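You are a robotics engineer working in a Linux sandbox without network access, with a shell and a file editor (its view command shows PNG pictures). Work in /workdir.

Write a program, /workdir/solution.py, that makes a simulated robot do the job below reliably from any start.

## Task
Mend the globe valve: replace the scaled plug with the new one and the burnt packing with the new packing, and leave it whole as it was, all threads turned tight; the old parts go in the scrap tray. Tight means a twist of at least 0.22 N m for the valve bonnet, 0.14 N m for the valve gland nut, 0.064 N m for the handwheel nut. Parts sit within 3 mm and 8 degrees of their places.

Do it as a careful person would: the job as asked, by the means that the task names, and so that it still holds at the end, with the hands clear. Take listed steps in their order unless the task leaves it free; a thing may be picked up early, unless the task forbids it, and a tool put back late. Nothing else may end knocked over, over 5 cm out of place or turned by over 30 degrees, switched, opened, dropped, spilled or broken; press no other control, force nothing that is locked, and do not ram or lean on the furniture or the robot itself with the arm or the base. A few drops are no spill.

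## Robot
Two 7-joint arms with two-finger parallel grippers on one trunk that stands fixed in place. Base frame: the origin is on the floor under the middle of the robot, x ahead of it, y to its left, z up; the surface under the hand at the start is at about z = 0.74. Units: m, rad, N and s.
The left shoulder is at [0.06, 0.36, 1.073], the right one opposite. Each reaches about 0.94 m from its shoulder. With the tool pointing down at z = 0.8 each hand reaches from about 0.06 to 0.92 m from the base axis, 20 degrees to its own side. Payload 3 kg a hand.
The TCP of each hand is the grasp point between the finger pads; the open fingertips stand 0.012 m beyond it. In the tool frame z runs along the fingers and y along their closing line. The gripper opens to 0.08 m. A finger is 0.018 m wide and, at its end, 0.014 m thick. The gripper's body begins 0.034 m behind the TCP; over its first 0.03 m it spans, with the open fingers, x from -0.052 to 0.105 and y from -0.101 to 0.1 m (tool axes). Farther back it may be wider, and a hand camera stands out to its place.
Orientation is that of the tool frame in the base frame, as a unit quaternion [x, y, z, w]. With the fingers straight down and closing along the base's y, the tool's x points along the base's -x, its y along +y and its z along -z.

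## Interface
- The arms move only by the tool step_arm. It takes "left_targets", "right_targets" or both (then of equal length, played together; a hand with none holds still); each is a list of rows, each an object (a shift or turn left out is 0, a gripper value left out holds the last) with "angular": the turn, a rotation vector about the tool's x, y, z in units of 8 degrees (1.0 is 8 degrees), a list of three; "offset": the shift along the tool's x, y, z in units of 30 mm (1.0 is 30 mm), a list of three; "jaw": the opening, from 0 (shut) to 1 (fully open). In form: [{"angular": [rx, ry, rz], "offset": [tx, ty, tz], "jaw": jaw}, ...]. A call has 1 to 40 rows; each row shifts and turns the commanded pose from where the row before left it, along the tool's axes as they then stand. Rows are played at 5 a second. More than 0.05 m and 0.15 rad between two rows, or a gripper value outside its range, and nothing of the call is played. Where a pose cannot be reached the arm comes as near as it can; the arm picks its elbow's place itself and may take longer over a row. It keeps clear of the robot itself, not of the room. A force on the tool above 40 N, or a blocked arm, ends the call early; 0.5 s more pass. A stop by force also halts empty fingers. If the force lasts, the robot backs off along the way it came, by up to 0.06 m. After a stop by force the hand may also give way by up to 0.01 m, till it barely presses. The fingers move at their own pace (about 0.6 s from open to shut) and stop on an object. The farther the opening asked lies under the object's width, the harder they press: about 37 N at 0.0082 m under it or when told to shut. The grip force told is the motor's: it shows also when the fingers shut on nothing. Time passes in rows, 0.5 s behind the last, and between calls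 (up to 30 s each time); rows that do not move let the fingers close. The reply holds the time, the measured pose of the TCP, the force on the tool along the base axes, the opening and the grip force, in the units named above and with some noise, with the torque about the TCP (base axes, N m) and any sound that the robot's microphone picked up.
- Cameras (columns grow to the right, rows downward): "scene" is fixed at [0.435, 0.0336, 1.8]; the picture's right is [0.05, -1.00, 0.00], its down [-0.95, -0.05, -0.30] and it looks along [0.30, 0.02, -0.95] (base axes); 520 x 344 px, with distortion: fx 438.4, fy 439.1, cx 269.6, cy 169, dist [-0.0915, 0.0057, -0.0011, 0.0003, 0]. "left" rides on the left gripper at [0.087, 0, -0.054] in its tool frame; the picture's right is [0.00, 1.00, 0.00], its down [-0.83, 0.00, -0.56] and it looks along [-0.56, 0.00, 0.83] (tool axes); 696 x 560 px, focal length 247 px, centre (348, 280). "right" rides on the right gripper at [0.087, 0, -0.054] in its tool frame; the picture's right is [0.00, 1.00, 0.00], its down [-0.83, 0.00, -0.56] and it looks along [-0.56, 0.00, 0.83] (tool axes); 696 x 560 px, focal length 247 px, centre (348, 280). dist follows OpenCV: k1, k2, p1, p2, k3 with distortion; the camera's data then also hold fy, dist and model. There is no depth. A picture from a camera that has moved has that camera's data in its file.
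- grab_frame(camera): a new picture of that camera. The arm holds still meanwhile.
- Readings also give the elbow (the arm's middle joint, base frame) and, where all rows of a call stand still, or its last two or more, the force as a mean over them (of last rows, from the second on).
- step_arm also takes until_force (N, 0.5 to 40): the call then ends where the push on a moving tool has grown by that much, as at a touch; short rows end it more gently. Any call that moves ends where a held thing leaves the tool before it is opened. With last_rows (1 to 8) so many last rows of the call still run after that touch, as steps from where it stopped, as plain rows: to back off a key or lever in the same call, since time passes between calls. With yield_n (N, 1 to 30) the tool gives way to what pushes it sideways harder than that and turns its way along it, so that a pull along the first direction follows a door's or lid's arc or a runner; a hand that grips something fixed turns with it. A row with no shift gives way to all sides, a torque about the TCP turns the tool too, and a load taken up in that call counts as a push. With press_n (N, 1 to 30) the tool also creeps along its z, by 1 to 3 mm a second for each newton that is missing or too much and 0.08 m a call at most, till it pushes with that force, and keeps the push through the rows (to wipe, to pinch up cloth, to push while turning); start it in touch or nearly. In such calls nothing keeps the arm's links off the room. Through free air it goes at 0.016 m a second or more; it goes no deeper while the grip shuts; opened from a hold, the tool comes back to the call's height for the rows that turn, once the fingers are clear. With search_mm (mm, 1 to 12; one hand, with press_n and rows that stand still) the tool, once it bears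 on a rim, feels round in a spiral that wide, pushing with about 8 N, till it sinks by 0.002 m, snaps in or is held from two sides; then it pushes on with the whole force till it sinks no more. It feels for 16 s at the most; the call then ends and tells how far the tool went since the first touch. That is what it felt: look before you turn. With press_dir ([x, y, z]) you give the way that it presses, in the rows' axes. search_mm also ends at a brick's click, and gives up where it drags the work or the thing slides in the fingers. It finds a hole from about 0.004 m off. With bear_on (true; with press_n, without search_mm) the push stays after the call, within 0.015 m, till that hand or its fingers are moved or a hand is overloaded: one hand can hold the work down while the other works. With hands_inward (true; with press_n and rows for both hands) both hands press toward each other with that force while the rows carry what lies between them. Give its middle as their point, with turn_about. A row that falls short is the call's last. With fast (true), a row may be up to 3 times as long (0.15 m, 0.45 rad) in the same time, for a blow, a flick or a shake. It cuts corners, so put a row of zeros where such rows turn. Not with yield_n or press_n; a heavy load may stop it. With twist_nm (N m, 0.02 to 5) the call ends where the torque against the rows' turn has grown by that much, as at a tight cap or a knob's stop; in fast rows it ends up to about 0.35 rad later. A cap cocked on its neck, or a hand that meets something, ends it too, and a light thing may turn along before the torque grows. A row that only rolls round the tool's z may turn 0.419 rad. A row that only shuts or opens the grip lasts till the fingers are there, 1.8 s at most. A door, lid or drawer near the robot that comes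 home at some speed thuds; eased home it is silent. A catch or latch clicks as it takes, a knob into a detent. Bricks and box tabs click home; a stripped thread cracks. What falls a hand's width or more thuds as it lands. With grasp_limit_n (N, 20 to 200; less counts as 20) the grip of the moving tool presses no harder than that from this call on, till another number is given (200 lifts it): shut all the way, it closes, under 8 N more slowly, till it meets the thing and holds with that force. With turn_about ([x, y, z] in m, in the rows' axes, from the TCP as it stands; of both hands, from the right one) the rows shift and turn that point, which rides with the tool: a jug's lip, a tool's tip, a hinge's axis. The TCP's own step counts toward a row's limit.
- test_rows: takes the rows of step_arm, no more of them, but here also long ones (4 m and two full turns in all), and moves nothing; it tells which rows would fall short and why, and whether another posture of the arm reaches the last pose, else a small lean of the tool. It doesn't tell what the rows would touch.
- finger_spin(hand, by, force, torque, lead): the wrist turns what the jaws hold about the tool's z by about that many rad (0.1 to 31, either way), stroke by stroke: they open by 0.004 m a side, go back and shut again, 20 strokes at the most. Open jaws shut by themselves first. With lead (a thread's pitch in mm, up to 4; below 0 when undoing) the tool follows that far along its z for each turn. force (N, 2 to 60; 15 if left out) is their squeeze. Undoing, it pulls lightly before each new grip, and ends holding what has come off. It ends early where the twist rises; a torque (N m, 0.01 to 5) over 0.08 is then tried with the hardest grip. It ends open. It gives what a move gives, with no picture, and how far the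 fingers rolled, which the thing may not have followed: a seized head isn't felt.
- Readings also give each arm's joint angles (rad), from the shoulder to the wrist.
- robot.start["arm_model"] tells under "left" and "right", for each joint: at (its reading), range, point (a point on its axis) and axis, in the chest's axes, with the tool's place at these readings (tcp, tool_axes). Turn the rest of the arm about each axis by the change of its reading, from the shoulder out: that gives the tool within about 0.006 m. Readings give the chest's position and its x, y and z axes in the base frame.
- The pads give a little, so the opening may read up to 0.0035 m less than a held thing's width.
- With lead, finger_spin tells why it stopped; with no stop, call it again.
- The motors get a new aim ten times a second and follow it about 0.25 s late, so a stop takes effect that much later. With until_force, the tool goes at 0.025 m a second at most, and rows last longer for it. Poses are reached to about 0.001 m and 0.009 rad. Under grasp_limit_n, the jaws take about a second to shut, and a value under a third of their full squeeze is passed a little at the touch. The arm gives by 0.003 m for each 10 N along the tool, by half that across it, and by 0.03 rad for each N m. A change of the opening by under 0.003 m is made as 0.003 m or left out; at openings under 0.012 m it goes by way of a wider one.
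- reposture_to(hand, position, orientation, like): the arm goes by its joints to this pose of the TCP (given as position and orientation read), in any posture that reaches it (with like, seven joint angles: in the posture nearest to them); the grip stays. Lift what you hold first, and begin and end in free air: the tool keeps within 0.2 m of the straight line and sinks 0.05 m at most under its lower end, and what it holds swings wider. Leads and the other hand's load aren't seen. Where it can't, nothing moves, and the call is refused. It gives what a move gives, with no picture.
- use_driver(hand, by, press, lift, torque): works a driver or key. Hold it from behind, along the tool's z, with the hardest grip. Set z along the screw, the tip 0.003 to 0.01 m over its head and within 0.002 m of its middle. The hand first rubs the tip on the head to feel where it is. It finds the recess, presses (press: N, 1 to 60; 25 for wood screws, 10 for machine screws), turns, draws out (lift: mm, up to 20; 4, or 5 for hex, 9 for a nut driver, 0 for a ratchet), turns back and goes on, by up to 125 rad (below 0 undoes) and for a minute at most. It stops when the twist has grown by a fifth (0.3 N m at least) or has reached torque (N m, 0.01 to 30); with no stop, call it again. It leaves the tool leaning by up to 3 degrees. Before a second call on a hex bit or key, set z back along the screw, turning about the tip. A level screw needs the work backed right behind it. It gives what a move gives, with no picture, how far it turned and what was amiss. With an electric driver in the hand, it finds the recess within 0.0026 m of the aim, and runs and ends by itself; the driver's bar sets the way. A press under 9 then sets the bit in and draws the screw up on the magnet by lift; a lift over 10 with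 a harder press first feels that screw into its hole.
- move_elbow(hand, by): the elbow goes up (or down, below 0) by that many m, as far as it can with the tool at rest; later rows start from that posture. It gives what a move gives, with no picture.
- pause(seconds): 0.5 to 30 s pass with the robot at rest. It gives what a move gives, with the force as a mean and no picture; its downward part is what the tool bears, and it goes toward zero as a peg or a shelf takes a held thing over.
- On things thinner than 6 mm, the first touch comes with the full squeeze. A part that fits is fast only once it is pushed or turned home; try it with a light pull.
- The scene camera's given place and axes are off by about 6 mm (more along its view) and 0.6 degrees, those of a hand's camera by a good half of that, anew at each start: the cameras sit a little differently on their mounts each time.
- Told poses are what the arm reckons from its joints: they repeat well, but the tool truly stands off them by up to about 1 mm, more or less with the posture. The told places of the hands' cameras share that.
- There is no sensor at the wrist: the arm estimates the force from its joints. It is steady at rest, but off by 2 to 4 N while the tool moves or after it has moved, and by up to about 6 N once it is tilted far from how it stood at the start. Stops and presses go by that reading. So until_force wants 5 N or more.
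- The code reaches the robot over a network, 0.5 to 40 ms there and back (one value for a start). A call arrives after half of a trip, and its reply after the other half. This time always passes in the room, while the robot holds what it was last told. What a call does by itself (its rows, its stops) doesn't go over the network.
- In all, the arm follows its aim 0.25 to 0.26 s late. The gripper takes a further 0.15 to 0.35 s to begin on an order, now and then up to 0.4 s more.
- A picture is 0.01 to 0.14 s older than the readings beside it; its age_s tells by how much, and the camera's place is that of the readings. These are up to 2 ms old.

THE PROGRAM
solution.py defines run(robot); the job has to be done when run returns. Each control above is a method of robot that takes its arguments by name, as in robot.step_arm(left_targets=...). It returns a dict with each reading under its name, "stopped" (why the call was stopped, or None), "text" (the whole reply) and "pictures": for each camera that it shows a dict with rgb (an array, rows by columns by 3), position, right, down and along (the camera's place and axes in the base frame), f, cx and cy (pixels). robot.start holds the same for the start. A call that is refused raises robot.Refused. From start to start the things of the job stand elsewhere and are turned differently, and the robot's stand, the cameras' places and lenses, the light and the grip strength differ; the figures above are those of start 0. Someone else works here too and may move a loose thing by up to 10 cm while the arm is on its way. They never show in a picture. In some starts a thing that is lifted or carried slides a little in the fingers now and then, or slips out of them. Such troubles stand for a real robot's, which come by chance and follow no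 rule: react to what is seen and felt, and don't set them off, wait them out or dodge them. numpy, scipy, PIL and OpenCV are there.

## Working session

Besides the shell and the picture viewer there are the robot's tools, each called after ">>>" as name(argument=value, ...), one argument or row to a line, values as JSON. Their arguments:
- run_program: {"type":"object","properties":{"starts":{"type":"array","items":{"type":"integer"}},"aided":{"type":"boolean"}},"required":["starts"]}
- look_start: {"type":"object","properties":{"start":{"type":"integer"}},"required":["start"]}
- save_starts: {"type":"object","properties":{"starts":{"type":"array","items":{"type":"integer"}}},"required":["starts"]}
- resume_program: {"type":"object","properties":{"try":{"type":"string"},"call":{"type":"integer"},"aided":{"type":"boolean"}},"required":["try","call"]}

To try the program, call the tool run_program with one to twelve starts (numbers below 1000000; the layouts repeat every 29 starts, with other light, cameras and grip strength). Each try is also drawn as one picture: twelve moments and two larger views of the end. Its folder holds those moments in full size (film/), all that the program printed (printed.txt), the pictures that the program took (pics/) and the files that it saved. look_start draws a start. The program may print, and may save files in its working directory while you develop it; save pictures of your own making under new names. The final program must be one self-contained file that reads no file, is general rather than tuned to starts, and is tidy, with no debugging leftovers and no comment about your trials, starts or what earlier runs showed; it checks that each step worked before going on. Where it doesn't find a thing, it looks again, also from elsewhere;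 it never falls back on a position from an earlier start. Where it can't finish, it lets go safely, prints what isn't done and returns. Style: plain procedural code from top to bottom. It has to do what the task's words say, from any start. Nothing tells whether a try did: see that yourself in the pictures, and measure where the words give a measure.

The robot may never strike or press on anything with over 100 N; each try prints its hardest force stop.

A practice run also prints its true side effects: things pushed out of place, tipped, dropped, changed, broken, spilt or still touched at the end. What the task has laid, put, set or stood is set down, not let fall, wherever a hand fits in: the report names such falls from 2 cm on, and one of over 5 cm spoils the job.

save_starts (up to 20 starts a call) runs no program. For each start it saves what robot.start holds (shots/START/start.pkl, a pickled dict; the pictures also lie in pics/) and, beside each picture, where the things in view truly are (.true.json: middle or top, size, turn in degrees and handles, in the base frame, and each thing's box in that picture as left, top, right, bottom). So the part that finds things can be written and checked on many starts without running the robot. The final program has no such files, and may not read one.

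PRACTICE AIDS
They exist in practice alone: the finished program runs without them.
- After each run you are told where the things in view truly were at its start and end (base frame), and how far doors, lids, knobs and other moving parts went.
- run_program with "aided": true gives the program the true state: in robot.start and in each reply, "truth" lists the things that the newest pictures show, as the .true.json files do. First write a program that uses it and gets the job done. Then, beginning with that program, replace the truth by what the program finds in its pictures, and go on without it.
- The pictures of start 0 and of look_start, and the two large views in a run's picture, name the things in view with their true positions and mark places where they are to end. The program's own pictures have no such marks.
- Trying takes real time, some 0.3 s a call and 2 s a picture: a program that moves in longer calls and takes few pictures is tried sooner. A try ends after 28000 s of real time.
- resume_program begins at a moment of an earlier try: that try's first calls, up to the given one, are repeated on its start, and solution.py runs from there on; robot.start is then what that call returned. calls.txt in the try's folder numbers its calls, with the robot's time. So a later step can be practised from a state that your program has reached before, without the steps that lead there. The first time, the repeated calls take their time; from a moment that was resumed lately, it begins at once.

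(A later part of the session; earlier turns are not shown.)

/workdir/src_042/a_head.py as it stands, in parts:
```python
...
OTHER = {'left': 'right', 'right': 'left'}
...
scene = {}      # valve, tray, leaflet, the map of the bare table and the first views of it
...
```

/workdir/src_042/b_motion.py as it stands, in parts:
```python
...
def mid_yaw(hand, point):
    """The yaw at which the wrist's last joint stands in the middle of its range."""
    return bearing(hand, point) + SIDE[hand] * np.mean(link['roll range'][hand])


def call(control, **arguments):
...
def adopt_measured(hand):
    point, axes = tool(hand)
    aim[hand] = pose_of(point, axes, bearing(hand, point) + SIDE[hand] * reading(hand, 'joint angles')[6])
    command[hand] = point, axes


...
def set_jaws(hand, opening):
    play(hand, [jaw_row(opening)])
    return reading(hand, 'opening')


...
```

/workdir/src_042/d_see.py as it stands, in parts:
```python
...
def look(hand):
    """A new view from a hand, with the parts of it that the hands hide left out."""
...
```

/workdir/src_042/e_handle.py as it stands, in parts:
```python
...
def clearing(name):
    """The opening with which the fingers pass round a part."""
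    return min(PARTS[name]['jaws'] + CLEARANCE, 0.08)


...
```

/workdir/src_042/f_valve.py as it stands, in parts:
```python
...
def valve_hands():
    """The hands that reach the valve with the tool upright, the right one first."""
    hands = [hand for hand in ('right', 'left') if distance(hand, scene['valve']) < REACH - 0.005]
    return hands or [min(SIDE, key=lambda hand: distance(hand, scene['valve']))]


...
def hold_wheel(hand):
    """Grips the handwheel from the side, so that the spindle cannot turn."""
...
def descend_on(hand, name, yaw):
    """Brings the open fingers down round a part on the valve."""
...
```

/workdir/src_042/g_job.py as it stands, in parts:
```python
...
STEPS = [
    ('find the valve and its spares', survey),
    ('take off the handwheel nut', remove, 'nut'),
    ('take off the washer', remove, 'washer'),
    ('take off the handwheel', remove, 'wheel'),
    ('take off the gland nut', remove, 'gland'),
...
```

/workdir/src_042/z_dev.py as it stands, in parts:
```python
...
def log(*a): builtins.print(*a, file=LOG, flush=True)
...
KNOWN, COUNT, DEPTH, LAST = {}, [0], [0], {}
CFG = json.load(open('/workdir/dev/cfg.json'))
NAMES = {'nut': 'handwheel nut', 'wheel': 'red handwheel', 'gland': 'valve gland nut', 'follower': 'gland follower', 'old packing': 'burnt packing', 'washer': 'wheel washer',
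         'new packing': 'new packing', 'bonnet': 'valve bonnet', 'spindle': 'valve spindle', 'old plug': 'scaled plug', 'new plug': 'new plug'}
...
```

View /workdir/runs/042_start78/film.png

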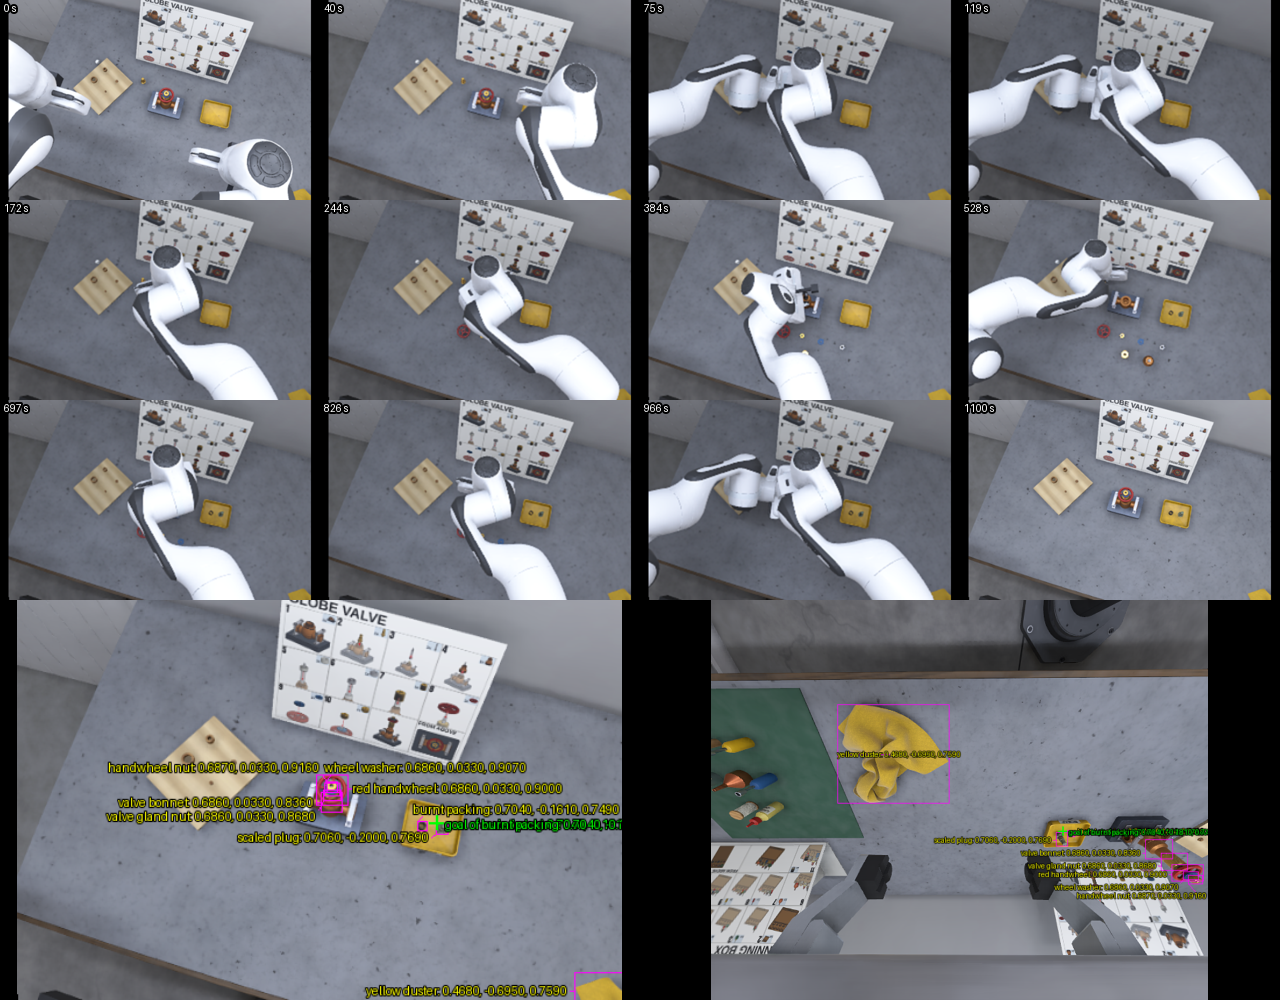

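```bash
cd /workdir && grep -n "=== step 1[25]\|=== step 16" runs/042_start78/log.txt; awk '/=== step 15/,/=== step 16/' runs/042_start78/log.txt | cut -c1-190 | tail -75
```

```text
412:=== step 12 fit the spindle and the bonnet call=394 t=553
529:=== step 15 tighten the gland nut and, through it, the bonnet call=494 t=692
592:=== step 16 fit the handwheel call=542 t=843
=== step 15 tighten the gland nut and, through it, the bonnet call=494 t=692
> fetch gland t=692
 > pick_up right gland 0.6736116477458813 0.0 0 t=692
   #497 [699] r step n=4  p=[ 0.4881 -0.0183  0.9702] yaw=39 t=0 d=[1.  0.7 0.2] F=[-3.0, -1.0, -1.1] Mz=0.21 w=0.043 q3=0.2 q7=0.0
   #498 [701] r step n=3  p=[ 0.4867 -0.0189  0.8231] yaw=39 t=0 d=[-0.4  0.1  0.1] F=[-0.6, -0.9, 0.9] Mz=-0.07 w=0.043 q3=0.1 q7=0.1
   #500 pic right
@L gland True [0.66, 0.92] err=[1.3 1.5 0. ] tilt=0/0 0.74
   #501 [703] r step n=1  p=[ 0.4871 -0.0199  0.7975] yaw=39 t=0 d=[-0.2 -0.4 -0.5] F=[-2.1, 0.2, -1.1] Mz=-0.1 w=0.043 q3=0.1 q7=0.1
   #502 [705] r step n=7 {'until_force': 6} p=[ 0.4868 -0.0192  0.7729] yaw=39 t=0 d=[-0.5  0.3 -0.1] F=[0.2, -1.6, 0.0] Mz=-0.03 w=0.043 q3=0.1 q7=0.1
   #503 [707] r step n=1  p=[ 0.4868 -0.0195  0.7727] yaw=39 t=0 d=[-0.5 -0.  -0.3] F=[-0.9, -1.1, 0.8] Mz=-0.05 w=0.0291 q3=0.1 q7=0.1
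   #504 [707] r step n=1  p=[ 0.4866 -0.0202  0.8019] yaw=39 t=0 d=[-0.7 -0.7 -1.1] F=[-0.1, -0.9, -3.3] Mz=-0.11 w=0.0291 q3=0.1 q7=0.1
> lower_onto right 0.1232 0.1755 3.644576805489124 t=707
  #505 [709] r step n=4  p=[ 0.4867 -0.02    0.9697] yaw=39 t=0 d=[-0.6 -0.5 -0.3] F=[-1.1, 1.9, -2.6] Mz=0.09 w=0.0291 q3=0.2 q7=0.0
  #507 [710] r step n=5  p=[0.6873 0.033  0.9732] yaw=32 t=0 d=[-0.2  0.2  0. ] F=[-2.2, -1.1, -2.4] Mz=-0.03 w=0.0291 q3=0.1 q7=0.0
  #509 pic right
@V 0.56 [0.688  0.0331] [2.  1.1]
@g gland [-0.4  0.  32.7] err=[1.4 0.9 0.3] tilt=0/0
@G gland [-0.4  0.  32.7] 0.0 err=[1.4 0.9 0.3] tilt=0/0
  #510 [714] r step n=11  p=[0.6882 0.0337 0.9724] yaw=209 t=0 d=[-0.1  0.4 -0.8] F=[0.3, 0.8, -2.6] Mz=0.08 w=0.0291 q3=0.6 q7=-2.9
  #511 [715] r step n=1  p=[0.6881 0.0337 0.9542] yaw=209 t=0 d=[-0.2  0.4  0. ] F=[-2.6, -0.2, -2.7] Mz=0.07 w=0.0291 q3=0.6 q7=-2.9
  #512 [720] r step n=21 {'until_force': 6} p=[0.6877 0.0332 0.8981] yaw=209 t=0 d=[-0.6 -0.1  5.2] F=[0.0, -0.1, -0.7] Mz=0.03 w=0.029 q3=0.6 q7=-2.8
       | stopped in row 21 (right hand): touch
> screw_down right gland 8 0.0014000000000000002 t=720
  #513 [723] r step n=14  p=[0.6876 0.0327 0.8976] yaw=-56 t=0 d=[-0.2 -0.7  1.3] F=[-1.9, -4.7, -3.1] Mz=-0.33 w=0.0288 q3=-0.2 q7=1.5
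  #514 [727] r step n=13  p=[0.6877 0.0335 0.8954] yaw=209 t=0 d=[-0.3  0.4  0.7] F=[1.6, 0.3, -1.3] Mz=-0.08 w=0.0291 q3=0.6 q7=-2.8
  #515 [730] r step n=12  p=[0.6869 0.0322 0.8939] yaw=-56 t=0 d=[-1.1 -0.9  0.3] F=[-4.8, -5.2, -2.1] Mz=-0.23 w=0.0288 q3=-0.2 q7=1.5
  #516 [734] r step n=13  p=[0.6878 0.0333 0.8945] yaw=209 t=0 d=[-0.2  0.2  0.9] F=[-0.1, -0.5, -0.6] Mz=-0.21 w=0.0291 q3=0.6 q7=-2.8
  #517 [737] r step n=12  p=[0.6872 0.032  0.893 ] yaw=-56 t=0 d=[-0.8 -1.1  0.4] F=[-3.4, -6.0, 0.7] Mz=0.0 w=0.0288 q3=-0.2 q7=1.5
  #518 [742] r step n=13  p=[0.6874 0.0332 0.8928] yaw=209 t=0 d=[-0.6  0.1  0.2] F=[-1.7, -1.1, -4.0] Mz=-0.12 w=0.0293 q3=0.6 q7=-2.8
  #519 [745] r step n=12  p=[0.6872 0.0324 0.8913] yaw=-56 t=0 d=[-0.8 -0.7 -0.3] F=[-4.1, -2.8, 0.6] Mz=0.04 w=0.0291 q3=-0.1 q7=1.5
  #520 [750] r step n=13  p=[0.6878 0.0331 0.8929] yaw=209 t=0 d=[-0.2 -0.   1.3] F=[-1.7, -0.2, 1.6] Mz=-0.14 w=0.0294 q3=0.6 q7=-2.8
  #521 [753] r step n=12  p=[0.6868 0.0328 0.8916] yaw=-56 t=0 d=[-1.2 -0.3  1. ] F=[-3.4, -0.5, -1.4] Mz=-0.05 w=0.0294 q3=-0.1 q7=1.5
  #522 [756] r step n=13  p=[0.6874 0.0334 0.8917] yaw=209 t=0 d=[-0.6  0.3  1.1] F=[-1.1, 0.0, -0.7] Mz=-0.05 w=0.0298 q3=0.6 q7=-2.8
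  #523 [759] r step n=12  p=[0.6871 0.0326 0.8901] yaw=-56 t=0 d=[-0.9 -0.5  0.6] F=[-7.7, -4.5, 1.3] Mz=-0.04 w=0.0298 q3=-0.1 q7=1.5
  #524 [763] r step n=13  p=[0.6874 0.0329 0.89  ] yaw=209 t=0 d=[-0.6 -0.2  0.5] F=[0.7, -0.9, -2.0] Mz=-0.02 w=0.0296 q3=0.6 q7=-2.8
  #525 [766] r step n=12  p=[0.6869 0.0323 0.8883] yaw=-56 t=0 d=[-1.1 -0.8 -0.2] F=[-6.0, -3.1, -1.3] Mz=-0.18 w=0.0296 q3=-0.1 q7=1.5
  #526 [771] r step n=13  p=[0.6876 0.0335 0.8885] yaw=209 t=0 d=[-0.4  0.4  0. ] F=[0.1, -0.4, -2.4] Mz=0.07 w=0.0291 q3=0.6 q7=-2.8
  #527 [774] r step n=12  p=[0.6867 0.0335 0.8871] yaw=-56 t=0 d=[-1.3  0.4 -0.4] F=[-1.9, -2.7, -0.3] Mz=-0.24 w=0.0288 q3=-0.1 q7=1.5
  #528 [778] r step n=13  p=[0.6876 0.0334 0.8893] yaw=209 t=0 d=[-0.4  0.3  1.8] F=[-1.4, -0.3, 2.1] Mz=-0.05 w=0.0291 q3=0.6 q7=-2.8
  #529 [782] r step n=12  p=[0.6872 0.0326 0.8877] yaw=-56 t=0 d=[-0.8 -0.5  1.3] F=[-4.4, -1.9, 0.9] Mz=-0.18 w=0.029 q3=-0.1 q7=1.5
  #530 [786] r step n=13  p=[0.6878 0.0336 0.8877] yaw=209 t=0 d=[-0.2  0.5  1.3] F=[-0.8, 0.8, 0.2] Mz=-0.02 w=0.0294 q3=0.6 q7=-2.8
  #531 [789] r step n=12  p=[0.6871 0.0331 0.8858] yaw=-56 t=0 d=[-0.9 -0.   0.4] F=[-5.9, -0.1, -1.5] Mz=-0.2 w=0.0294 q3=-0.1 q7=1.5
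  #532 [792] r step n=13  p=[0.6875 0.0334 0.886 ] yaw=209 t=0 d=[-0.5  0.3  0.6] F=[-0.9, -0.2, -0.9] Mz=-0.3 w=0.0296 q3=0.6 q7=-2.8
  #533 [795] r step n=8  p=[0.6869 0.0324 0.8848] yaw=29 t=0 d=[-1.1 -0.7  0.1] F=[-4.1, -3.2, -2.0] Mz=-0.02 w=0.0296 q3=0.1 q7=0.1
  #534 [797] r step n=3  p=[0.6879 0.0341 0.886 ] yaw=77 t=0 d=[-0.1  1.   1.3] F=[-0.9, 0.6, -0.5] Mz=0.03 w=0.0406 q3=0.3 q7=-0.7
> tighten right gland 0.33 t=797
  #535 [798] r step n=1  p=[0.6874 0.0334 0.8851] yaw=77 t=0 d=[-0.6  0.3  0.4] F=[-3.1, 0.0, -2.3] Mz=-0.04 w=0.0293 q3=0.3 q7=-0.7
  #536 [826] r fing n=0 {'by': 7, 'force': 30, 'torque': 0.33, 'lead': 1.3} p=[0.6872 0.0327 0.8829] yaw=77 t=0 d=[-0.8 -0.4 -1.8] F=[-0.3, -1.1, 0.2] Mz=-0.17 w=0.0459 q3=0.0 q7=0.5
       | fingers rolled: 4.922
       | strokes: 4
       | stopped: the twist at the wrist rose to the torque asked for
  #537 [827] r step n=1  p=[0.6873 0.0325 0.8853] yaw=2 t=0 d=[ 0.1 -0.2  0.3] F=[0.3, -0.6, -0.8] Mz=-0.15 w=0.0459 q3=0.0 q7=0.5
  #538 [839] r fing n=0 {'by': 7, 'force': 30, 'torque': 0.33, 'lead': 1.3} p=[0.6871 0.0325 0.8852] yaw=2 t=0 d=[-0.1 -0.2  0.2] F=[-1.2, 1.2, -3.2] Mz=-0.29 w=0.045 q3=0.0 q7=0.6
       | fingers rolled: 0.017
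       | strokes: 2
       | stopped: the twist at the wrist rose to the torque asked for
> release_wheel t=839
> seen_on_valve gland t=839
  #539 [840] r step n=2  p=[0.6868 0.0325 0.9461] yaw=-0 t=0 d=[-0.3  0.   0.6] F=[-1.2, 1.4, -1.9] Mz=-0.28 w=0.045 q3=0.0 q7=0.6
  #540 [842] r step n=4  p=[0.6885 0.0333 0.9456] yaw=32 t=0 d=[0.5 0.2 0.1] F=[-1.8, 1.3, 0.1] Mz=-0.07 w=0.0798 q3=0.1 q7=0.0
  #542 pic right
@V 0.65 [0.688  0.0331] [1.  1.1]
@H gland 0.5 None 0.5
=== step 16 fit the handwheel call=542 t=843
```

```bash
cd /workdir && grep -n "gland" runs/042_start60/log.txt | grep "@" | cut -c1-200; grep -n "gland" runs/042_start76/log.txt | grep "@" | cut -c1-200; sed -n 455,480p runs/042_start76/log.txt | cut -c1-200;  sed -n 428,444p runs/042_start79/log.txt | cut -c1-200
```

```text
199:@g gland [-0.1  0.  33. ] err=[0.1 0.4 0.7] tilt=0/0
200:@G gland [-0.1  0.  34. ] -0.1 err=[ 0.1  0.4 -0.3] tilt=0/0
208:@L gland True [0.67, 0.93] err=[0.6 0.8 0. ] tilt=0/0 0.74
523:@L gland True [0.51, 0.63] err=[0.  0.9 0. ] tilt=180/0 0.74
537:@L gland True [0.69, 0.93] err=[-1.3  0.5  0. ] tilt=0/0 0.74
551:@L gland True [0.67, 0.92] err=[-0.5  0.5  0. ] tilt=0/0 0.74
561:@g gland [-0.2 -0.  32.7] err=[-0.   0.4  0. ] tilt=0/1
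562:@G gland [-0.2 -0.  33.2] 0.0 err=[-0.   0.4 -0.5] tilt=0/1
607:@H gland 0.5 None 0.5
192:@g gland [ 0.  0. 33.] err=[-0.1 -0.4 -0.1] tilt=0/0
193:@G gland [ 0.  0. 33.] 0.0 err=[-0.1 -0.4 -0.1] tilt=0/0
201:@L gland True [0.66, 0.93] err=[0.2 0.  0. ] tilt=0/0 0.74
590:@L gland True [0.64, 0.91] err=[ 0.3 -0.6  0. ] tilt=0/0 0.74
602:@L gland True [0.66, 0.93] err=[-0.1 -1.2  0. ] tilt=0/0 0.74
612:@g gland [ 0.8  0.  32.5] err=[-0.  -0.5  0.5] tilt=0/0
613:@G gland [ 0.8  0.  32.5] -0.0 err=[-0.  -0.5  0.5] tilt=0/0
658:@H gland 0.0 None 0.0
  #423 [564] r step n=15 {'until_force': 6} p=[ 0.7836 -0.0702  0.8891] yaw=22 t=0 d=[0.5 0.3 3.2] F=[1.1, 1.2, 0.3] Mz=-0.02 w=0.0099 q3=-0.1 q7=-0.0
       | stopped in row 15 (right hand): touch
 #424 [564] r step n=1  p=[ 0.7835 -0.0702  0.889 ] yaw=22 t=0 d=[ 0.4  0.3 -0.1] F=[1.2, 1.2, 0.3] Mz=-0.01 w=0.024 q3=-0.1 q7=-0.0
> seen_on_valve spindle t=564
  #425 [566] r step n=1  p=[ 0.7833 -0.0707  0.9438] yaw=22 t=0 d=[ 0.2 -0.2 -1.7] F=[0.8, 2.8, -0.3] Mz=0.1 w=0.024 q3=-0.1 q7=-0.0
  #426 [568] r step n=1  p=[ 0.7835 -0.0706  0.9452] yaw=22 t=0 d=[ 0.4 -0.1 -0.3] F=[0.3, 1.8, -0.3] Mz=0.13 w=0.0799 q3=-0.1 q7=-0.0
  #428 pic right
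@V 0.59 [ 0.7831 -0.0705] [-0.9 -0.5]
@H spindle 1.0 None 1.0
=== step 13 fit the new packing call=428 t=569
> fetch new packing t=569
  #429 [572] r step n=2  p=[ 0.7831 -0.0701  1.0296] yaw=22 t=0 d=[ 0.   0.4 -0.4] F=[3.2, 1.6, -0.7] Mz=0.03 w=0.0799 q3=-0.1 q7=-0.0
  #431 [575] r step n=10  p=[ 0.3921 -0.5105  1.1041] yaw=0 t=0 d=[ 2.1 -0.5  0.9] F=[2.7, 0.8, -1.2] Mz=-0.02 w=0.0799 q3=-0.4 q7=-0.2
 > pick_up left new packing -0.35217783870025 0.0 0 t=575
   #434 [578] l step n=9  p=[0.8378 0.2893 0.969 ] yaw=-20 t=0 d=[-1.9 -0.  -1. ] F=[-0.4, -0.4, 0.7] Mz=-0.23 w=0.031 q3=-0.2 q7=-0.3
   #435 [580] l step n=3  p=[0.8379 0.2882 0.802 ] yaw=-20 t=0 d=[-1.8 -1.1 -1. ] F=[-1.8, 0.2, 0.5] Mz=-0.11 w=0.031 q3=-0.2 q7=-0.3
   #437 pic left
@L new packing True [0.25, 0.82] err=[-0.7 -0.4  0.5] tilt=0/180 0.74
   #438 [582] l step n=1  p=[0.8377 0.2885 0.7768] yaw=-20 t=0 d=[-1.6 -1.1 -1.2] F=[-0.9, -0.2, 0.2] Mz=0.04 w=0.031 q3=-0.2 q7=-0.3
   #439 [587] l step n=29 {'until_force': 6} p=[0.8378 0.2886 0.761 ] yaw=-20 t=0 d=[-1.5 -1.  12. ] F=[-4.5, 0.2, 4.8] Mz=0.02 w=0.031 q3=-0.2 q7=-0.3
        | stopped in row 20 (left hand): touch
  < Setback pick_up something is in the way of the fingers at the new packing
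 < Setback fetch something is in the way of the fingers at the new packing
!! Setback while trying to fit the new packing: something is in the way of the fingers at the new packing.
> make_safe t=587
  #440 [588] l step n=4  p=[0.8386 0.2893 0.9702] yaw=-20 t=0 d=[-0.7 -0.3  0.2] F=[-2.2, -0.1, 1.2] Mz=-0.1 w=0.031 q3=-0.2 q7=-0.3
@H spindle 1.0 None 1.0
=== step 13 fit the new packing call=404 t=554
> fetch new packing t=554
  #405 [558] r step n=2  p=[ 0.6302 -0.1202  1.0304] yaw=23 t=0 d=[ 0.2 -0.4  0.4] F=[1.4, 0.0, -2.0] Mz=0.12 w=0.0798 q3=-0.0 q7=-0.0
  #407 [560] r step n=8  p=[ 0.3891 -0.5093  1.1026] yaw=0 t=0 d=[-0.8  0.7 -0.4] F=[2.0, 0.5, -1.5] Mz=0.1 w=0.0798 q3=-0.4 q7=-0.2
 > pick_up left new packing -1.4129999576781065 0.0 0 t=560
   #410 [562] l step n=10  p=[0.7247 0.1051 0.97  ] yaw=-81 t=0 d=[-0.  -0.2  0. ] F=[-1.0, 0.3, -1.9] Mz=-0.15 w=0.0302 q3=-0.3 q7=-1.2
   #411 [564] l step n=3  p=[0.724  0.1053 0.813 ] yaw=-81 t=0 d=[-0.7 -0.   1. ] F=[1.3, 0.1, -1.4] Mz=-0.15 w=0.0302 q3=-0.2 q7=-1.2
   #413 pic left
@L new packing True [0.22, 0.85] err=[ 0.  -0.8  0.5] tilt=0/0 0.749
   #414 [566] l step n=1  p=[0.7245 0.1051 0.788 ] yaw=-81 t=0 d=[-0.5 -0.1  1. ] F=[-0.8, 0.6, -0.4] Mz=-0.01 w=0.0302 q3=-0.2 q7=-1.2
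   #415 [571] l step n=29 {'until_force': 6} p=[0.7247 0.1046 0.7687] yaw=-81 t=0 d=[-0.3 -0.6 10.7] F=[-0.2, -0.4, 0.9] Mz=-0.15 w=0.0302 q3=-0.2 q7=-1.2
        | stopped in row 23 (left hand): touch
  < Setback pick_up something is in the way of the fingers at the new packing
 < Setback fetch something is in the way of the fingers at the new packing
!! Setback while trying to fit the new packing: something is in the way of the fingers at the new packing.
> make_safe t=571
```

```bash
cd /workdir && for d in runs/042_*; do echo $d $(awk '/=== step 15/,/=== step 16/' $d/log.txt | grep "fingers rolled" | awk '{printf "%s ", $NF}') "|" $(awk '/=== step 18/,/=== step 19/' $d/log.txt | grep "fingers rolled" | awk '{printf "%s ", $NF}') "|" $(grep "pick_up.*spindle" $d/log.txt | awk '{printf "%.2f ", $5}') $(grep "END valve bonnet\|END valve gland" $d/log.txt | sed 's/END valve//'); done; awk '/=== step 7/,/=== step 10/' runs/042_start78/log.txt | cut -c1-170 | tail -70 | head -50
```

```text
runs/042_start60 0.82 0.035 | 0.209 0.017 | 0.87 bonnet [0.634, 0.03, 0.836] 8.0 0 gland nut [0.634, 0.03, 0.868] 82.0 0
runs/042_start63 1.466 0.017 | 0.977 0.035 | 0.87 bonnet [0.636, 0.031, 0.836] -6.0 0 gland nut [0.636, 0.031, 0.868] 59.0 0
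runs/042_start71 0.646 0.017 | 0.384 0.035 | 0.60 bonnet [0.634, -0.019, 0.836] -7.0 0 gland nut [0.634, -0.019, 0.868] 139.0 0
runs/042_start72 4.503 0.506 0.506 0.035 | 1.082 0.0 | 0.94 bonnet [0.635, 0.081, 0.836] 1.0 0 gland nut [0.635, 0.081, 0.868] 92.0 0
runs/042_start73 0.82 0.035 | 1.484 0.017 | 0.33 0.00 0.33 bonnet [0.633, -0.021, 0.836] 6.0 0 gland nut [0.633, -0.021, 0.868] 123.0 0
runs/042_start74 0.82 0.017 | 0.977 0.0 | 0.95 bonnet [0.635, 0.08, 0.836] 9.0 0 gland nut [0.635, 0.08, 0.868] 91.0 0
runs/042_start75 0.82 0.035 | 0.489 0.035 | 0.12 bonnet [0.686, -0.12, 0.836] -20.0 0 gland nut [0.686, -0.12, 0.868] 148.0 0
runs/042_start76 0.82 0.035 | 0.855 0.035 | 0.33 bonnet [0.784, -0.07, 0.836] -22.0 0 gland nut [0.784, -0.07, 0.868] 124.0 0
runs/042_start77 3.037 0.384 0.017 | 1.012 0.017 | 0.50 bonnet [0.633, -0.07, 0.836] -6.0 0 gland nut [0.633, -0.07, 0.868] 90.0 0
runs/042_start78 4.922 0.017 | 1.466 0.524 0.681 0.017 | 0.52 bonnet [0.686, 0.033, 0.836] -139.0 0 gland nut [0.686, 0.033, 0.868] -120.0 0
runs/042_start79 0.646 0.017 | 1.292 0.035 | 0.12 bonnet [0.632, -0.12, 0.836] -17.0 0 gland nut [0.632, -0.12, 0.868] 106.0 0
runs/042_start80 0.489 0.035 | 1.117 0.035 | 0.59 bonnet [0.635, -0.069, 0.836] -6.0 0 gland nut [0.635, -0.069, 0.868] 116.0 0
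  #272 [408] r step n=8  p=[0.6828 0.0309 0.8608] yaw=222 t=38 d=[-1.4  0.8  2.8] F=[0.6, 1.5, 5.4] Mz=-0.14 w=0.0285 q3=0.4 q7=-2.6
  #273 [409] r step n=4  p=[0.6834 0.0301 0.8608] yaw=222 t=38 d=[-0.8 -0.  -1.7] F=[-3.1, 1.9, -2.5] Mz=-0.11 w=0.0283 q3=0.4 q7=-2.6
  #274 [410] r step n=1  p=[0.6835 0.0304 0.8607] yaw=222 t=38 d=[-0.7  0.3  2.7] F=[-5.5, -0.7, 4.5] Mz=-0.06 w=0.0283 q3=0.4 q7=-2.6
  #275 [414] r step n=10  p=[0.685  0.0351 0.859 ] yaw=112 t=38 d=[-0.3  0.2  1. ] F=[-0.1, -0.6, 1.9] Mz=0.04 w=0.0282 q3=-0.3 q7=-1.1
  #276 [416] r step n=8  p=[0.683  0.0305 0.8608] yaw=222 t=38 d=[-1.2  0.4  2.8] F=[-2.4, 0.6, 3.3] Mz=-0.18 w=0.028 q3=0.3 q7=-2.6
  #277 [417] r step n=4  p=[0.6835 0.0304 0.8609] yaw=222 t=38 d=[-0.7  0.3 -1.6] F=[-3.8, 0.4, -4.3] Mz=-0.15 w=0.028 q3=0.4 q7=-2.6
  #278 [418] r step n=1  p=[0.6834 0.0304 0.8609] yaw=222 t=38 d=[-0.8  0.3  2.9] F=[-5.8, -1.2, 2.5] Mz=-0.15 w=0.028 q3=0.3 q7=-2.6
  #279 [422] r step n=10  p=[0.6855 0.0348 0.8585] yaw=112 t=38 d=[ 0.2 -0.1  0.5] F=[-1.2, 0.5, -2.4] Mz=0.08 w=0.0278 q3=-0.3 q7=-1.1
  #280 [424] r step n=8  p=[0.6832 0.0309 0.8604] yaw=222 t=38 d=[-1.   0.8  2.4] F=[3.0, 1.3, 5.5] Mz=-0.14 w=0.0278 q3=0.3 q7=-2.6
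  #281 [425] r step n=4  p=[0.6831 0.0311 0.8612] yaw=222 t=38 d=[-1.1  1.  -1.3] F=[3.7, 1.0, -1.2] Mz=-0.22 w=0.0278 q3=0.3 q7=-2.6
 #282 [427] r step n=4 {'until_force': 6} p=[0.6831 0.031  0.8604] yaw=222 t=38 d=[-1.1  0.9  5.9] F=[2.4, 2.1, -0.4] Mz=-0.13 w=0.0278 q3=0.3 q7=-2.6
      | stopped in row 4 (right hand): touch
 #283 [428] r step n=1  p=[0.6845 0.0303 0.8603] yaw=222 t=38 d=[ 0.3  0.2 -0.1] F=[0.2, 2.5, -0.2] Mz=-0.07 w=0.0458 q3=0.3 q7=-2.6
 #284 [430] r step n=1  p=[0.6546 0.0045 0.8697] yaw=222 t=38 d=[ 0.2  1.2 -0.7] F=[-0.9, 1.0, -1.9] Mz=-0.15 w=0.0458 q3=0.2 q7=-2.5
 #285 [432] r step n=4  p=[0.6544 0.0037 0.9692] yaw=222 t=0 d=[-0.   0.4 -0.8] F=[0.4, 0.5, -0.9] Mz=-0.04 w=0.0458 q3=0.8 q7=-3.0
=== step 8 scrap the burnt packing call=285 t=432
> lift_off right old packing t=432
  #287 [433] r step n=2  p=[0.6542 0.0034 1.0499] yaw=222 t=0 d=[-0.2  0.1 -0.1] F=[-0.9, 0.8, 0.4] Mz=-0.07 w=0.0458 q3=0.8 q7=-3.1
  #288 [435] r repo n=0  p=[0.6542 0.0032 1.0494] yaw=222 t=0 d=[-0.2 -0.1 -0.6] F=[-1.0, 0.9, -1.2] Mz=-0.18 w=0.0458 q3=0.0 q7=-3.3
  #290 [438] r step n=12  p=[0.6873 0.0321 0.9703] yaw=32 t=0 d=[ 0.9 -0.   0.3] F=[0.3, 1.0, -0.4] Mz=-0.21 w=0.0307 q3=-0.4 q7=-0.1
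  #291 [439] r step n=1  p=[0.687  0.0319 0.9455] yaw=32 t=0 d=[ 0.6 -0.2  0. ] F=[-0.2, 1.2, -0.7] Mz=-0.08 w=0.0307 q3=-0.4 q7=-0.2
  #293 pic right
@V 0.6 [0.6878 0.0321] [1.8 0.1]
  #294 [441] r step n=1  p=[0.6889 0.0314 0.8956] yaw=32 t=0 d=[ 1.1 -0.7  0.1] F=[-0.7, 2.1, -2.1] Mz=0.03 w=0.0307 q3=-0.4 q7=-0.2
  #295 [442] r step n=3 {'until_force': 8} p=[0.6887 0.0322 0.884 ] yaw=32 t=0 d=[0.9 0.1 0.5] F=[-2.4, -1.0, -0.7] Mz=0.07 w=0.0307 q3=-0.4 q7=-0.2
  #296 [443] r step n=1  p=[0.6887 0.0322 0.884 ] yaw=32 t=0 d=[0.9 0.1 0.5] F=[-2.3, -1.4, -0.2] Mz=0.05 w=0.0163 q3=-0.4 q7=-0.2
 > draw_off right t=443
   #297 [446] r step n=12 {'until_force': 14} p=[0.6885 0.0322 0.9407] yaw=32 t=0 d=[ 0.7  0.1 -0.3] F=[-1.1, 2.6, -2.0] Mz=0.08 w=0.0163 q3=-0.4 q7=-0.2
> release_wheel t=446
 #299 [448] r step n=5  p=[ 0.6801 -0.1863  0.9711] yaw=16 t=0 d=[-0.1 -0.6  1.1] F=[-0.1, 0.9, -0.1] Mz=-0.09 w=0.0163 q3=-0.6 q7=-0.2
 #301 pic right
@T True (array([ 0.7051, -0.1796,  0.74  ]), np.float64(1.6231562043547265)) [0.704, -0.181, 0.751]
> set_down right t=449
@g old packing [ 0.9  0.  18. ] err=[ 0.7 -0.1 -0.2] tilt=0/0
@G old packing [ 0.9  0.  18. ] 0.1 err=[ 0.7 -0.1 -0.2] tilt=0/0
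  #304 [451] r step n=4  p=[ 0.7045 -0.1588  0.9699] yaw=77 t=0 d=[ 0.3 -0.  -0.1] F=[-1.5, -0.7, -1.5] Mz=-0.17 w=0.0163 q3=-0.4 q7=-1.2
  #305 [452] r step n=5  p=[ 0.7049 -0.1591  0.7814] yaw=77 t=0 d=[ 0.7 -0.3  1.4] F=[-0.7, 2.4, -0.1] Mz=-0.24 w=0.0163 q3=-0.3 q7=-1.2
  #306 [455] r step n=13 {'until_force': 6} p=[ 0.7057 -0.1591  0.7622] yaw=77 t=0 d=[ 1.5 -0.3  8.2] F=[-1.2, 0.4, -0.7] Mz=0.11 w=0.0163 q3=-0.3 q7=-1.3
       | stopped in row 12 (right hand): touch
  #307 [456] r step n=1  p=[ 0.7045 -0.1592  0.762 ] yaw=77 t=0 d=[ 0.3 -0.4 -0.2] F=[-1.2, 1.7, -1.4] Mz=0.04 w=0.0304 q3=-0.3 q7=-1.3
  #308 [457] r step n=1  p=[ 0.7048 -0.1592  0.8122] yaw=77 t=0 d=[ 0.6 -0.4 -0.1] F=[-0.9, 0.6, 0.4] Mz=-0.08 w=0.0304 q3=-0.3 q7=-1.2
  #310 pic right
@L old packing True [0.36, 0.87] err=[0.4 0.8 0.5] tilt=0/0 0.744
=== step 9 lift out the bonnet and the spindle call=310 t=458
> lift_off right spindle t=458
  #311 [459] r step n=3  p=[ 0.7041 -0.1593  0.9698] yaw=77 t=0 d=[-0.1 -0.5 -0.2] F=[-0.7, 1.4, -1.5] Mz=-0.25 w=0.0304 q3=-0.4 q7=-1.2
  #313 [461] r step n=4  p=[0.6876 0.0324 0.9699] yaw=32 t=0 d=[-0.2  0.3 -0.1] F=[1.0, 1.2, -1.8] Mz=0.0 w=0.0224 q3=-0.4 q7=-0.1
  #314 [462] r step n=1  p=[0.6879 0.0317 0.9458] yaw=32 t=0 d=[ 0.1 -0.4  0.3] F=[-1.4, 0.5, -0.9] Mz=0.02 w=0.0224 q3=-0.4 q7=-0.2
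  #316 pic right
@V 0.58 [0.6879 0.032 ] [ 1.9 -0. ]
```

```bash
cd /workdir && for d in runs/042_*; do echo $d $(awk '/=== step 7/,/=== step 8/' $d/log.txt | grep -c "n=8 .*t=38") $(awk '/=== step 7/,/=== step 8/' $d/log.txt | grep -c "n=4  .*t=38") $(grep "END valve bonnet" $d/log.txt | sed 's/END valve//'); done; sed -n 505,538p runs/042_start60/log.txt | cut -c1-170; sed -n 575,593p runs/042_start76/log.txt | cut -c1-170
```

```text
runs/042_start60 13 3 bonnet [0.634, 0.03, 0.836] 8.0 0
runs/042_start63 13 3 bonnet [0.636, 0.031, 0.836] -6.0 0
runs/042_start71 13 3 bonnet [0.634, -0.019, 0.836] -7.0 0
runs/042_start72 13 3 bonnet [0.635, 0.081, 0.836] 1.0 0
runs/042_start73 13 3 bonnet [0.633, -0.021, 0.836] 6.0 0
runs/042_start74 13 3 bonnet [0.635, 0.08, 0.836] 9.0 0
runs/042_start75 13 3 bonnet [0.686, -0.12, 0.836] -20.0 0
runs/042_start76 0 4 bonnet [0.784, -0.07, 0.836] -22.0 0
runs/042_start77 13 3 bonnet [0.633, -0.07, 0.836] -6.0 0
runs/042_start78 15 5 bonnet [0.686, 0.033, 0.836] -139.0 0
runs/042_start79 13 3 bonnet [0.632, -0.12, 0.836] -17.0 0
runs/042_start80 13 3 bonnet [0.635, -0.069, 0.836] -6.0 0
@g follower [-1.1 -0.  13.6] err=[ 0.5  0.3 -0. ] tilt=0/0
@G follower [-1.1 -0.  13.1] 0.2 err=[0.5 0.3 0.5] tilt=0/0
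  #474 [640] r step n=1  p=[0.633  0.0307 0.9344] yaw=34 t=0 d=[-1.4  0.8 -0.2] F=[0.1, -0.2, 0.1] Mz=-0.16 w=0.0167 q3=0.1 q7=0.0
  #475 [644] r step n=16 {'until_force': 6} p=[0.6335 0.0306 0.8905] yaw=34 t=0 d=[-0.9  0.7  3.4] F=[-0.2, -0.6, 0.7] Mz=0.19 w=0.0167 q3=0.1 q7=0.0
       | stopped in row 16 (right hand): touch
 #476 [645] r step n=1  p=[0.6335 0.0306 0.8904] yaw=34 t=0 d=[-0.9  0.7 -0.1] F=[-0.3, -0.5, 0.6] Mz=0.18 w=0.0307 q3=0.1 q7=0.0
> seen_on_valve follower t=645
  #477 [647] r step n=1  p=[0.6331 0.0313 0.944 ] yaw=34 t=0 d=[-1.3  1.4 -1.5] F=[-1.3, -1.4, 0.7] Mz=0.1 w=0.0307 q3=0.1 q7=0.0
  #478 [648] r step n=1  p=[0.6347 0.0316 0.9451] yaw=34 t=0 d=[-0.6  1.1 -0.4] F=[-0.8, -1.7, 1.2] Mz=0.0 w=0.08 q3=0.1 q7=0.0
  #480 pic right
@V 0.57 [0.6353 0.0305] [0.3 0.5]
@H follower -1.0 None -1.0
=== step 15 tighten the gland nut and, through it, the bonnet call=480 t=649
> fetch gland t=649
 > pick_up right gland 0.7650961420152376 0.0 0 t=649
   #483 [655] r step n=4  p=[ 0.4247 -0.0091  0.9699] yaw=44 t=0 d=[-0.9  0.1 -0.1] F=[0.8, -0.9, 1.2] Mz=-0.04 w=0.0431 q3=0.2 q7=0.0
   #484 [657] r step n=3  p=[ 0.4245 -0.0094  0.8235] yaw=44 t=0 d=[-1.1 -0.2  0.5] F=[0.9, 0.3, -0.6] Mz=0.15 w=0.0431 q3=0.2 q7=0.1
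   #486 pic right
@L gland True [0.51, 0.63] err=[0.  0.9 0. ] tilt=180/0 0.74
  < Setback pick_up the gland has moved
 < Setback fetch the gland has moved
!! Setback while trying to tighten the gland nut and, through it, the bonnet: the gland has moved.
> make_safe t=658
  #487 [660] r step n=3  p=[ 0.4251 -0.0091  0.9698] yaw=44 t=0 d=[-0.5  0.1 -0.2] F=[0.9, 0.2, -0.9] Mz=0.05 w=0.0431 q3=0.2 q7=0.0
 > release_wheel t=660
> fetch gland t=660
  #488 [665] r step n=1  p=[ 0.4249 -0.0093  1.0304] yaw=44 t=0 d=[-0.7 -0.1  0.4] F=[-0.1, -0.1, -1.0] Mz=-0.04 w=0.0431 q3=0.2 q7=-0.0
  #490 [668] r step n=9  p=[ 0.3899 -0.5103  1.1036] yaw=0 t=0 d=[-0.1 -0.1  0.5] F=[-0.1, 0.4, 0.1] Mz=0.08 w=0.0431 q3=-0.4 q7=-0.2
 > pick_up left gland -0.6273560996913163 0.4537856055185257 0 t=668
   #493 [671] l step n=8  p=[0.4346 0.0903 0.9685] yaw=-36 t=26 d=[ 1.   1.4 -1.5] F=[-0.7, -0.6, 2.6] Mz=-0.11 w=0.0428 q3=0.1 q7=-0.1
   #494 [672] l step n=3  p=[0.435  0.0901 0.836 ] yaw=-36 t=26 d=[ 1.4  1.2 -0.8] F=[-0.4, -0.4, 1.8] Mz=-0.05 w=0.0428 q3=0.1 q7=-0.1
   #496 pic left
@L gland True [0.69, 0.93] err=[-1.3  0.5  0. ] tilt=0/0 0.74
  < Setback pick_up the gland has moved
  #519 [706] r step n=16 {'until_force': 6} p=[ 0.7837 -0.0695  0.8906] yaw=22 t=0 d=[-0.   0.7  3.7] F=[2.2, 0.5, 0.1] Mz=-0.08 w=0.0167 q3=0.0 q7=0.0
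       | stopped in row 16 (right hand): touch
 #520 [707] r step n=1  p=[ 0.7837 -0.0696  0.8905] yaw=22 t=0 d=[-0.   0.6 -0.1] F=[2.0, 0.4, -0.1] Mz=-0.09 w=0.0308 q3=0.0 q7=0.0
> seen_on_valve follower t=707
  #521 [708] r step n=1  p=[ 0.7834 -0.0703  0.9446] yaw=22 t=0 d=[-0.3 -0.1 -0.9] F=[1.8, 0.3, -1.2] Mz=-0.02 w=0.0308 q3=0.0 q7=0.0
  #522 [709] r step n=1  p=[ 0.7838 -0.0702  0.9457] yaw=22 t=0 d=[0.3 0.  0.2] F=[1.3, 2.3, -0.9] Mz=0.01 w=0.0801 q3=0.0 q7=0.0
  #524 pic right
@V 0.58 [ 0.7835 -0.0702] [-0.5 -0.2]
@H follower 0.0 None 0.0
=== step 15 tighten the gland nut and, through it, the bonnet call=524 t=710
> fetch gland t=710
 > pick_up right gland 0.4673414633108153 0.0 0 t=710
   #527 [716] r step n=4  p=[ 0.5746 -0.1004  0.9696] yaw=27 t=0 d=[-0.6 -0.4 -0.4] F=[2.1, 2.1, -1.5] Mz=0.06 w=0.0429 q3=0.0 q7=0.0
   #528 [717] r step n=3  p=[ 0.576  -0.0993  0.8232] yaw=27 t=0 d=[0.8 0.7 0.2] F=[1.9, 0.2, -0.9] Mz=-0.04 w=0.0429 q3=0.0 q7=0.0
   #530 pic right
@L gland True [0.64, 0.91] err=[ 0.3 -0.6  0. ] tilt=0/0 0.74
  < Setback pick_up the gland has moved
 < Setback fetch the gland has moved
!! Setback while trying to tighten the gland nut and, through it, the bonnet: the gland has moved.
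```

```bash
cd /workdir && cat dev/t13.py && python dev/t13.py gland 042_start60:486,496
```

```text
# t13.py name run:n,n  : see_loose again on stored pictures, drawn
import sys; sys.path.insert(0,'/workdir/dev')
import vl, cv2, numpy as np
G=vl.solution(); ims=[];lab=[]; name=sys.argv[1]
for a in sys.argv[2:]:
    run,ns=a.split(':')
    for n in ns.split(','):
        d,v=vl.get(G,run,int(n)); vl.bare(G,run); t=d['known'][vl.NAMES[name]]; c=np.array(t['centre'])
        seen=[]; r0=G['refine']
        def rf(*a):
            r=r0(*a); seen.append((round(float(r[0]),2),int(np.degrees(r[2])),int(np.degrees(r[3])%360))); return r
        G['refine']=rf
        s=G['see_loose'](v,name,c); G['refine']=r0
        print(run,n,round(float(s),2),sorted(seen)[::-1][:5],'true',t['tilt'],t['yaw'], s and 1000*(G['middle_of'](name,G['loose'][name]['foot'],G['loose'][name]['axes'])-c))
        u,w=G['project'](v,c).clip(0,[695,559]).astype(int); r=int(0.8*G['PARTS'][name]['wide' if G['PARTS'][name]['tall']<0.03 else 'tall']*v['focal']/np.linalg.norm(v['eye']-c))+6
        P=[np.array([[u,w]])]
        if s:
            p=G['loose'][name]; P=[G['project'](v,G['part_outline'](v,name,p['foot'],p['axes'])@p['axes'].T+p['foot'])]
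        im=vl.draw(v,P,[max(u-r,0),max(w-r,0),u+r,w+r],sc=130/r); ims.append(im); lab.append(run[9:]+':'+n)
vl.sheet(ims,min(6,len(ims)),labels=lab)
042_start60 486 0.63 [(0.63, 90, 157), (0.61, 90, 157), (0.57, 89, 341), (0.52, 90, 161), (0.52, 89, 341)] true 0 -77.0 [0.01 0.87 0.  ]
042_start60 496 0.93 [(0.93, 0, 0), (0.69, 179, 0)] true 0 -77.0 [-1.28  0.46  0.  ]
```

View /workdir/pics/m.png

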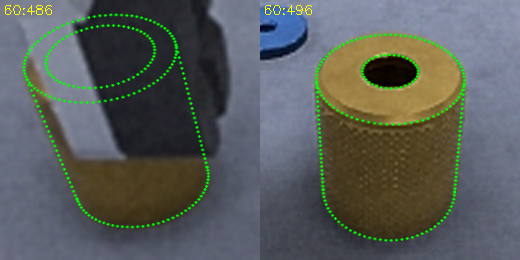

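```bash
cd /workdir && grep -c "slipped in the fingers" runs/042_*/log.txt | tr '\n' ' '; grep "=== step 1[69]" runs/042_start71/log.txt; cat > dev/tight.py <<'EOF'
def probe(name, torques):
    hand = valve_hands()[0]
    if name == 'nut': hold_wheel(OTHER[hand])
    descend_on(hand, name, mid_yaw(hand, scene['valve']))
    for t in torques:
        r = call('finger_spin', hand=hand, by=-0.7, force=30, torque=t)
        adopt_measured(hand)
        call('grab_frame', camera='scene') if False else look(hand)
        log('@TQ', name, t, [(k, KNOWN[NAMES[k]].get('yaw')) for k in ('bonnet', 'gland', 'nut', 'wheel')])
    set_jaws(hand, clearing(name))
STEPS[15] = ('probe', probe, 'gland', (0.1, 0.14, 0.18, 0.22, 0.26, 0.3, 0.34, 0.4)) if CFG['step'] == 16 else STEPS[15]
STEPS[18] = ('probe', probe, 'nut', (0.04, 0.064, 0.085, 0.1, 0.12, 0.14, 0.17))
EOF
echo '{"resume":"042_start71","step":16,"last":16,"extra":"tight.py"}' > dev/cfg.json
```

```text
runs/042_start60/log.txt:2 runs/042_start63/log.txt:0 runs/042_start71/log.txt:0 runs/042_start72/log.txt:3 runs/042_start73/log.txt:5 runs/042_start74/log.txt:0 runs/042_start75/log.txt:0 runs/042_start76/log.txt:5 runs/042_start77/log.txt:0 runs/042_start78/log.txt:0 runs/042_start79/log.txt:0 runs/042_start80/log.txt:0 === step 16 fit the handwheel call=501 t=760
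=== step 19 have both old parts in the tray call=623 t=967
```

>>> resume_program(
  try="042_start71",
  call=501,
  aided=true,
)

```text
start 71: the program ran to its end; ended at 869 s after 39 calls; force stops 0; side effects: none; picture: runs/043_start71/film.png
truly, at the start (base frame, m): new plug middle [0.72, 0.233, 0.774], turned -163.0 degrees; new packing middle [0.586, 0.223, 0.754], turned 32.0 degrees; red handwheel middle [0.635, -0.02, 0.9], turned -90.0 degrees; wheel washer middle [0.635, -0.02, 0.907], turned -90.0 degrees; valve bonnet middle [0.635, -0.02, 0.836], turned -90.0 degrees; valve gland nut middle [0.635, -0.02, 0.868], turned -90.0 degrees; handwheel nut middle [0.635, -0.02, 0.916], turned -90.0 degrees; globe scrap top [0.618, -0.271, 0.744], turned -80.0 degrees; scrap tray middle [0.618, -0.271, 0.751], turned -80.0 degrees; valve spares board middle [0.634, 0.237, 0.75], turned -85.0 degrees
truly, at the end (base frame, m): new plug middle [0.634, -0.019, 0.813], turned 174.0 degrees; new packing middle [0.634, -0.019, 0.866], turned 14.0 degrees; valve spindle middle [0.634, -0.018, 0.87], turned -83.0 degrees; red handwheel middle [0.506, 0.04, 0.745], turned -90.0 degrees; wheel washer middle [0.505, -0.12, 0.742], turned -84.0 degrees; valve bonnet middle [0.634, -0.019, 0.836], turned -7.0 degrees; valve gland nut middle [0.634, -0.019, 0.869], turned -15.0 degrees; handwheel nut middle [0.505, -0.04, 0.746], turned -7.0 degrees; scaled plug middle [0.623, -0.291, 0.769], turned -113.0 degrees; burnt packing middle [0.615, -0.253, 0.749], turned -87.0 degrees; globe scrap top [0.618, -0.271, 0.744], turned -80.0 degrees; yellow duster middle [0.418, -0.745, 0.759], its own corners [[0.521, -0.825, 0.756],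 [0.454, -0.727, 0.743], [0.415, -0.589, 0.741], [0.335, -0.834, 0.741]], 35% lying open
```

```bash
cd /workdir && d=$(ls -dt runs/* | head -1); echo $d; grep "@TQ\|fing \||" $d/log.txt | cut -c1-170 | grep -v strokes
```

```text
runs/043_start71
 #509 [778] r fing n=0 {'by': -0.7, 'force': 30, 'torque': 0.1} p=[ 0.6345 -0.018   0.8854] yaw=76 t=0 d=[0.1 0.5 0.4] F=[2.3, 0.5, 0.1] Mz=0.03 w=0.0447 q3=0.1 q7=-0.8
      | fingers rolled: -0.035
      | stopped: the twist at the wrist rose to the torque asked for
@TQ gland 0.1 [('bonnet', -7.0), ('gland', 141.0), ('nut', -7.0), ('wheel', -90.0)]
 #512 [792] r fing n=0 {'by': -0.7, 'force': 30, 'torque': 0.14} p=[ 0.6345 -0.018   0.8855] yaw=81 t=0 d=[0.  0.  0.1] F=[0.5, -1.4, -0.3] Mz=0.04 w=0.0447 q3=0.2 q7=-0.
      | fingers rolled: 0.0
      | stopped: the twist at the wrist rose to the torque asked for
@TQ gland 0.14 [('bonnet', -7.0), ('gland', 142.0), ('nut', -7.0), ('wheel', -90.0)]
 #515 [806] r fing n=0 {'by': -0.7, 'force': 30, 'torque': 0.18} p=[ 0.6345 -0.0181  0.8855] yaw=82 t=0 d=[ 0.  -0.1  0. ] F=[1.7, -1.1, 1.5] Mz=0.1 w=0.0447 q3=0.2 q7=-0
      | fingers rolled: -0.017
      | stopped: the twist at the wrist rose to the torque asked for
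@TQ gland 0.18 [('bonnet', -7.0), ('gland', 144.0), ('nut', -7.0), ('wheel', -90.0)]
 #518 [822] r fing n=0 {'by': -0.7, 'force': 30, 'torque': 0.22} p=[ 0.6343 -0.018   0.8857] yaw=84 t=0 d=[-0.2  0.1  0.2] F=[2.3, -0.7, -0.5] Mz=0.06 w=0.0447 q3=0.4 q7=
      | fingers rolled: -0.698
@TQ gland 0.22 [('bonnet', -7.0), ('gland', -175.0), ('nut', -7.0), ('wheel', -90.0)]
 #521 [829] r fing n=0 {'by': -0.7, 'force': 30, 'torque': 0.26} p=[ 0.6341 -0.0183  0.8858] yaw=125 t=0 d=[-0.2 -0.3  0.1] F=[2.1, 1.8, -0.4] Mz=0.03 w=0.0447 q3=0.5 q7=
      | fingers rolled: -0.698
@TQ gland 0.26 [('bonnet', -7.0), ('gland', -135.0), ('nut', -7.0), ('wheel', -90.0)]
 #524 [837] r fing n=0 {'by': -0.7, 'force': 30, 'torque': 0.3} p=[ 0.6341 -0.0186  0.8858] yaw=165 t=0 d=[ 0.  -0.3  0. ] F=[2.5, 0.2, -0.4] Mz=0.14 w=0.0447 q3=0.6 q7=-
      | fingers rolled: -0.698
@TQ gland 0.3 [('bonnet', -7.0), ('gland', -95.0), ('nut', -7.0), ('wheel', -90.0)]
 #527 [844] r fing n=0 {'by': -0.7, 'force': 30, 'torque': 0.34} p=[ 0.634  -0.0182  0.886 ] yaw=205 t=0 d=[-0.1  0.4  0.2] F=[2.0, -0.3, 0.4] Mz=0.02 w=0.0447 q3=0.7 q7=
      | fingers rolled: -0.698
@TQ gland 0.34 [('bonnet', -7.0), ('gland', -54.0), ('nut', -7.0), ('wheel', -90.0)]
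 #530 [859] r fing n=0 {'by': -0.7, 'force': 30, 'torque': 0.4} p=[ 0.634  -0.0189  0.8866] yaw=245 t=0 d=[ 0.  -0.7  0.6] F=[1.8, 0.5, -0.1] Mz=-0.02 w=0.0447 q3=0.7 q7=
      | fingers rolled: -0.698
@TQ gland 0.4 [('bonnet', -7.0), ('gland', -15.0), ('nut', -7.0), ('wheel', -90.0)]
```

```bash
cd /workdir && sed -i "s/by=-0.7/by=0.7 * CFG.get('way', -1)/; s/(0.1, 0.14, 0.18, 0.22, 0.26, 0.3, 0.34, 0.4)/CFG['tq']/; s/(0.04, 0.064, 0.085, 0.1, 0.12, 0.14, 0.17)/CFG['tq']/" dev/tight.py && echo '{"resume":"042_start71","step":16,"last":16,"extra":"tight.py","way":1,"tq":[0.14,0.22,0.26,0.3,0.33,0.38,0.44,0.5]}' > dev/cfg.json
```

```text
(no output)
```

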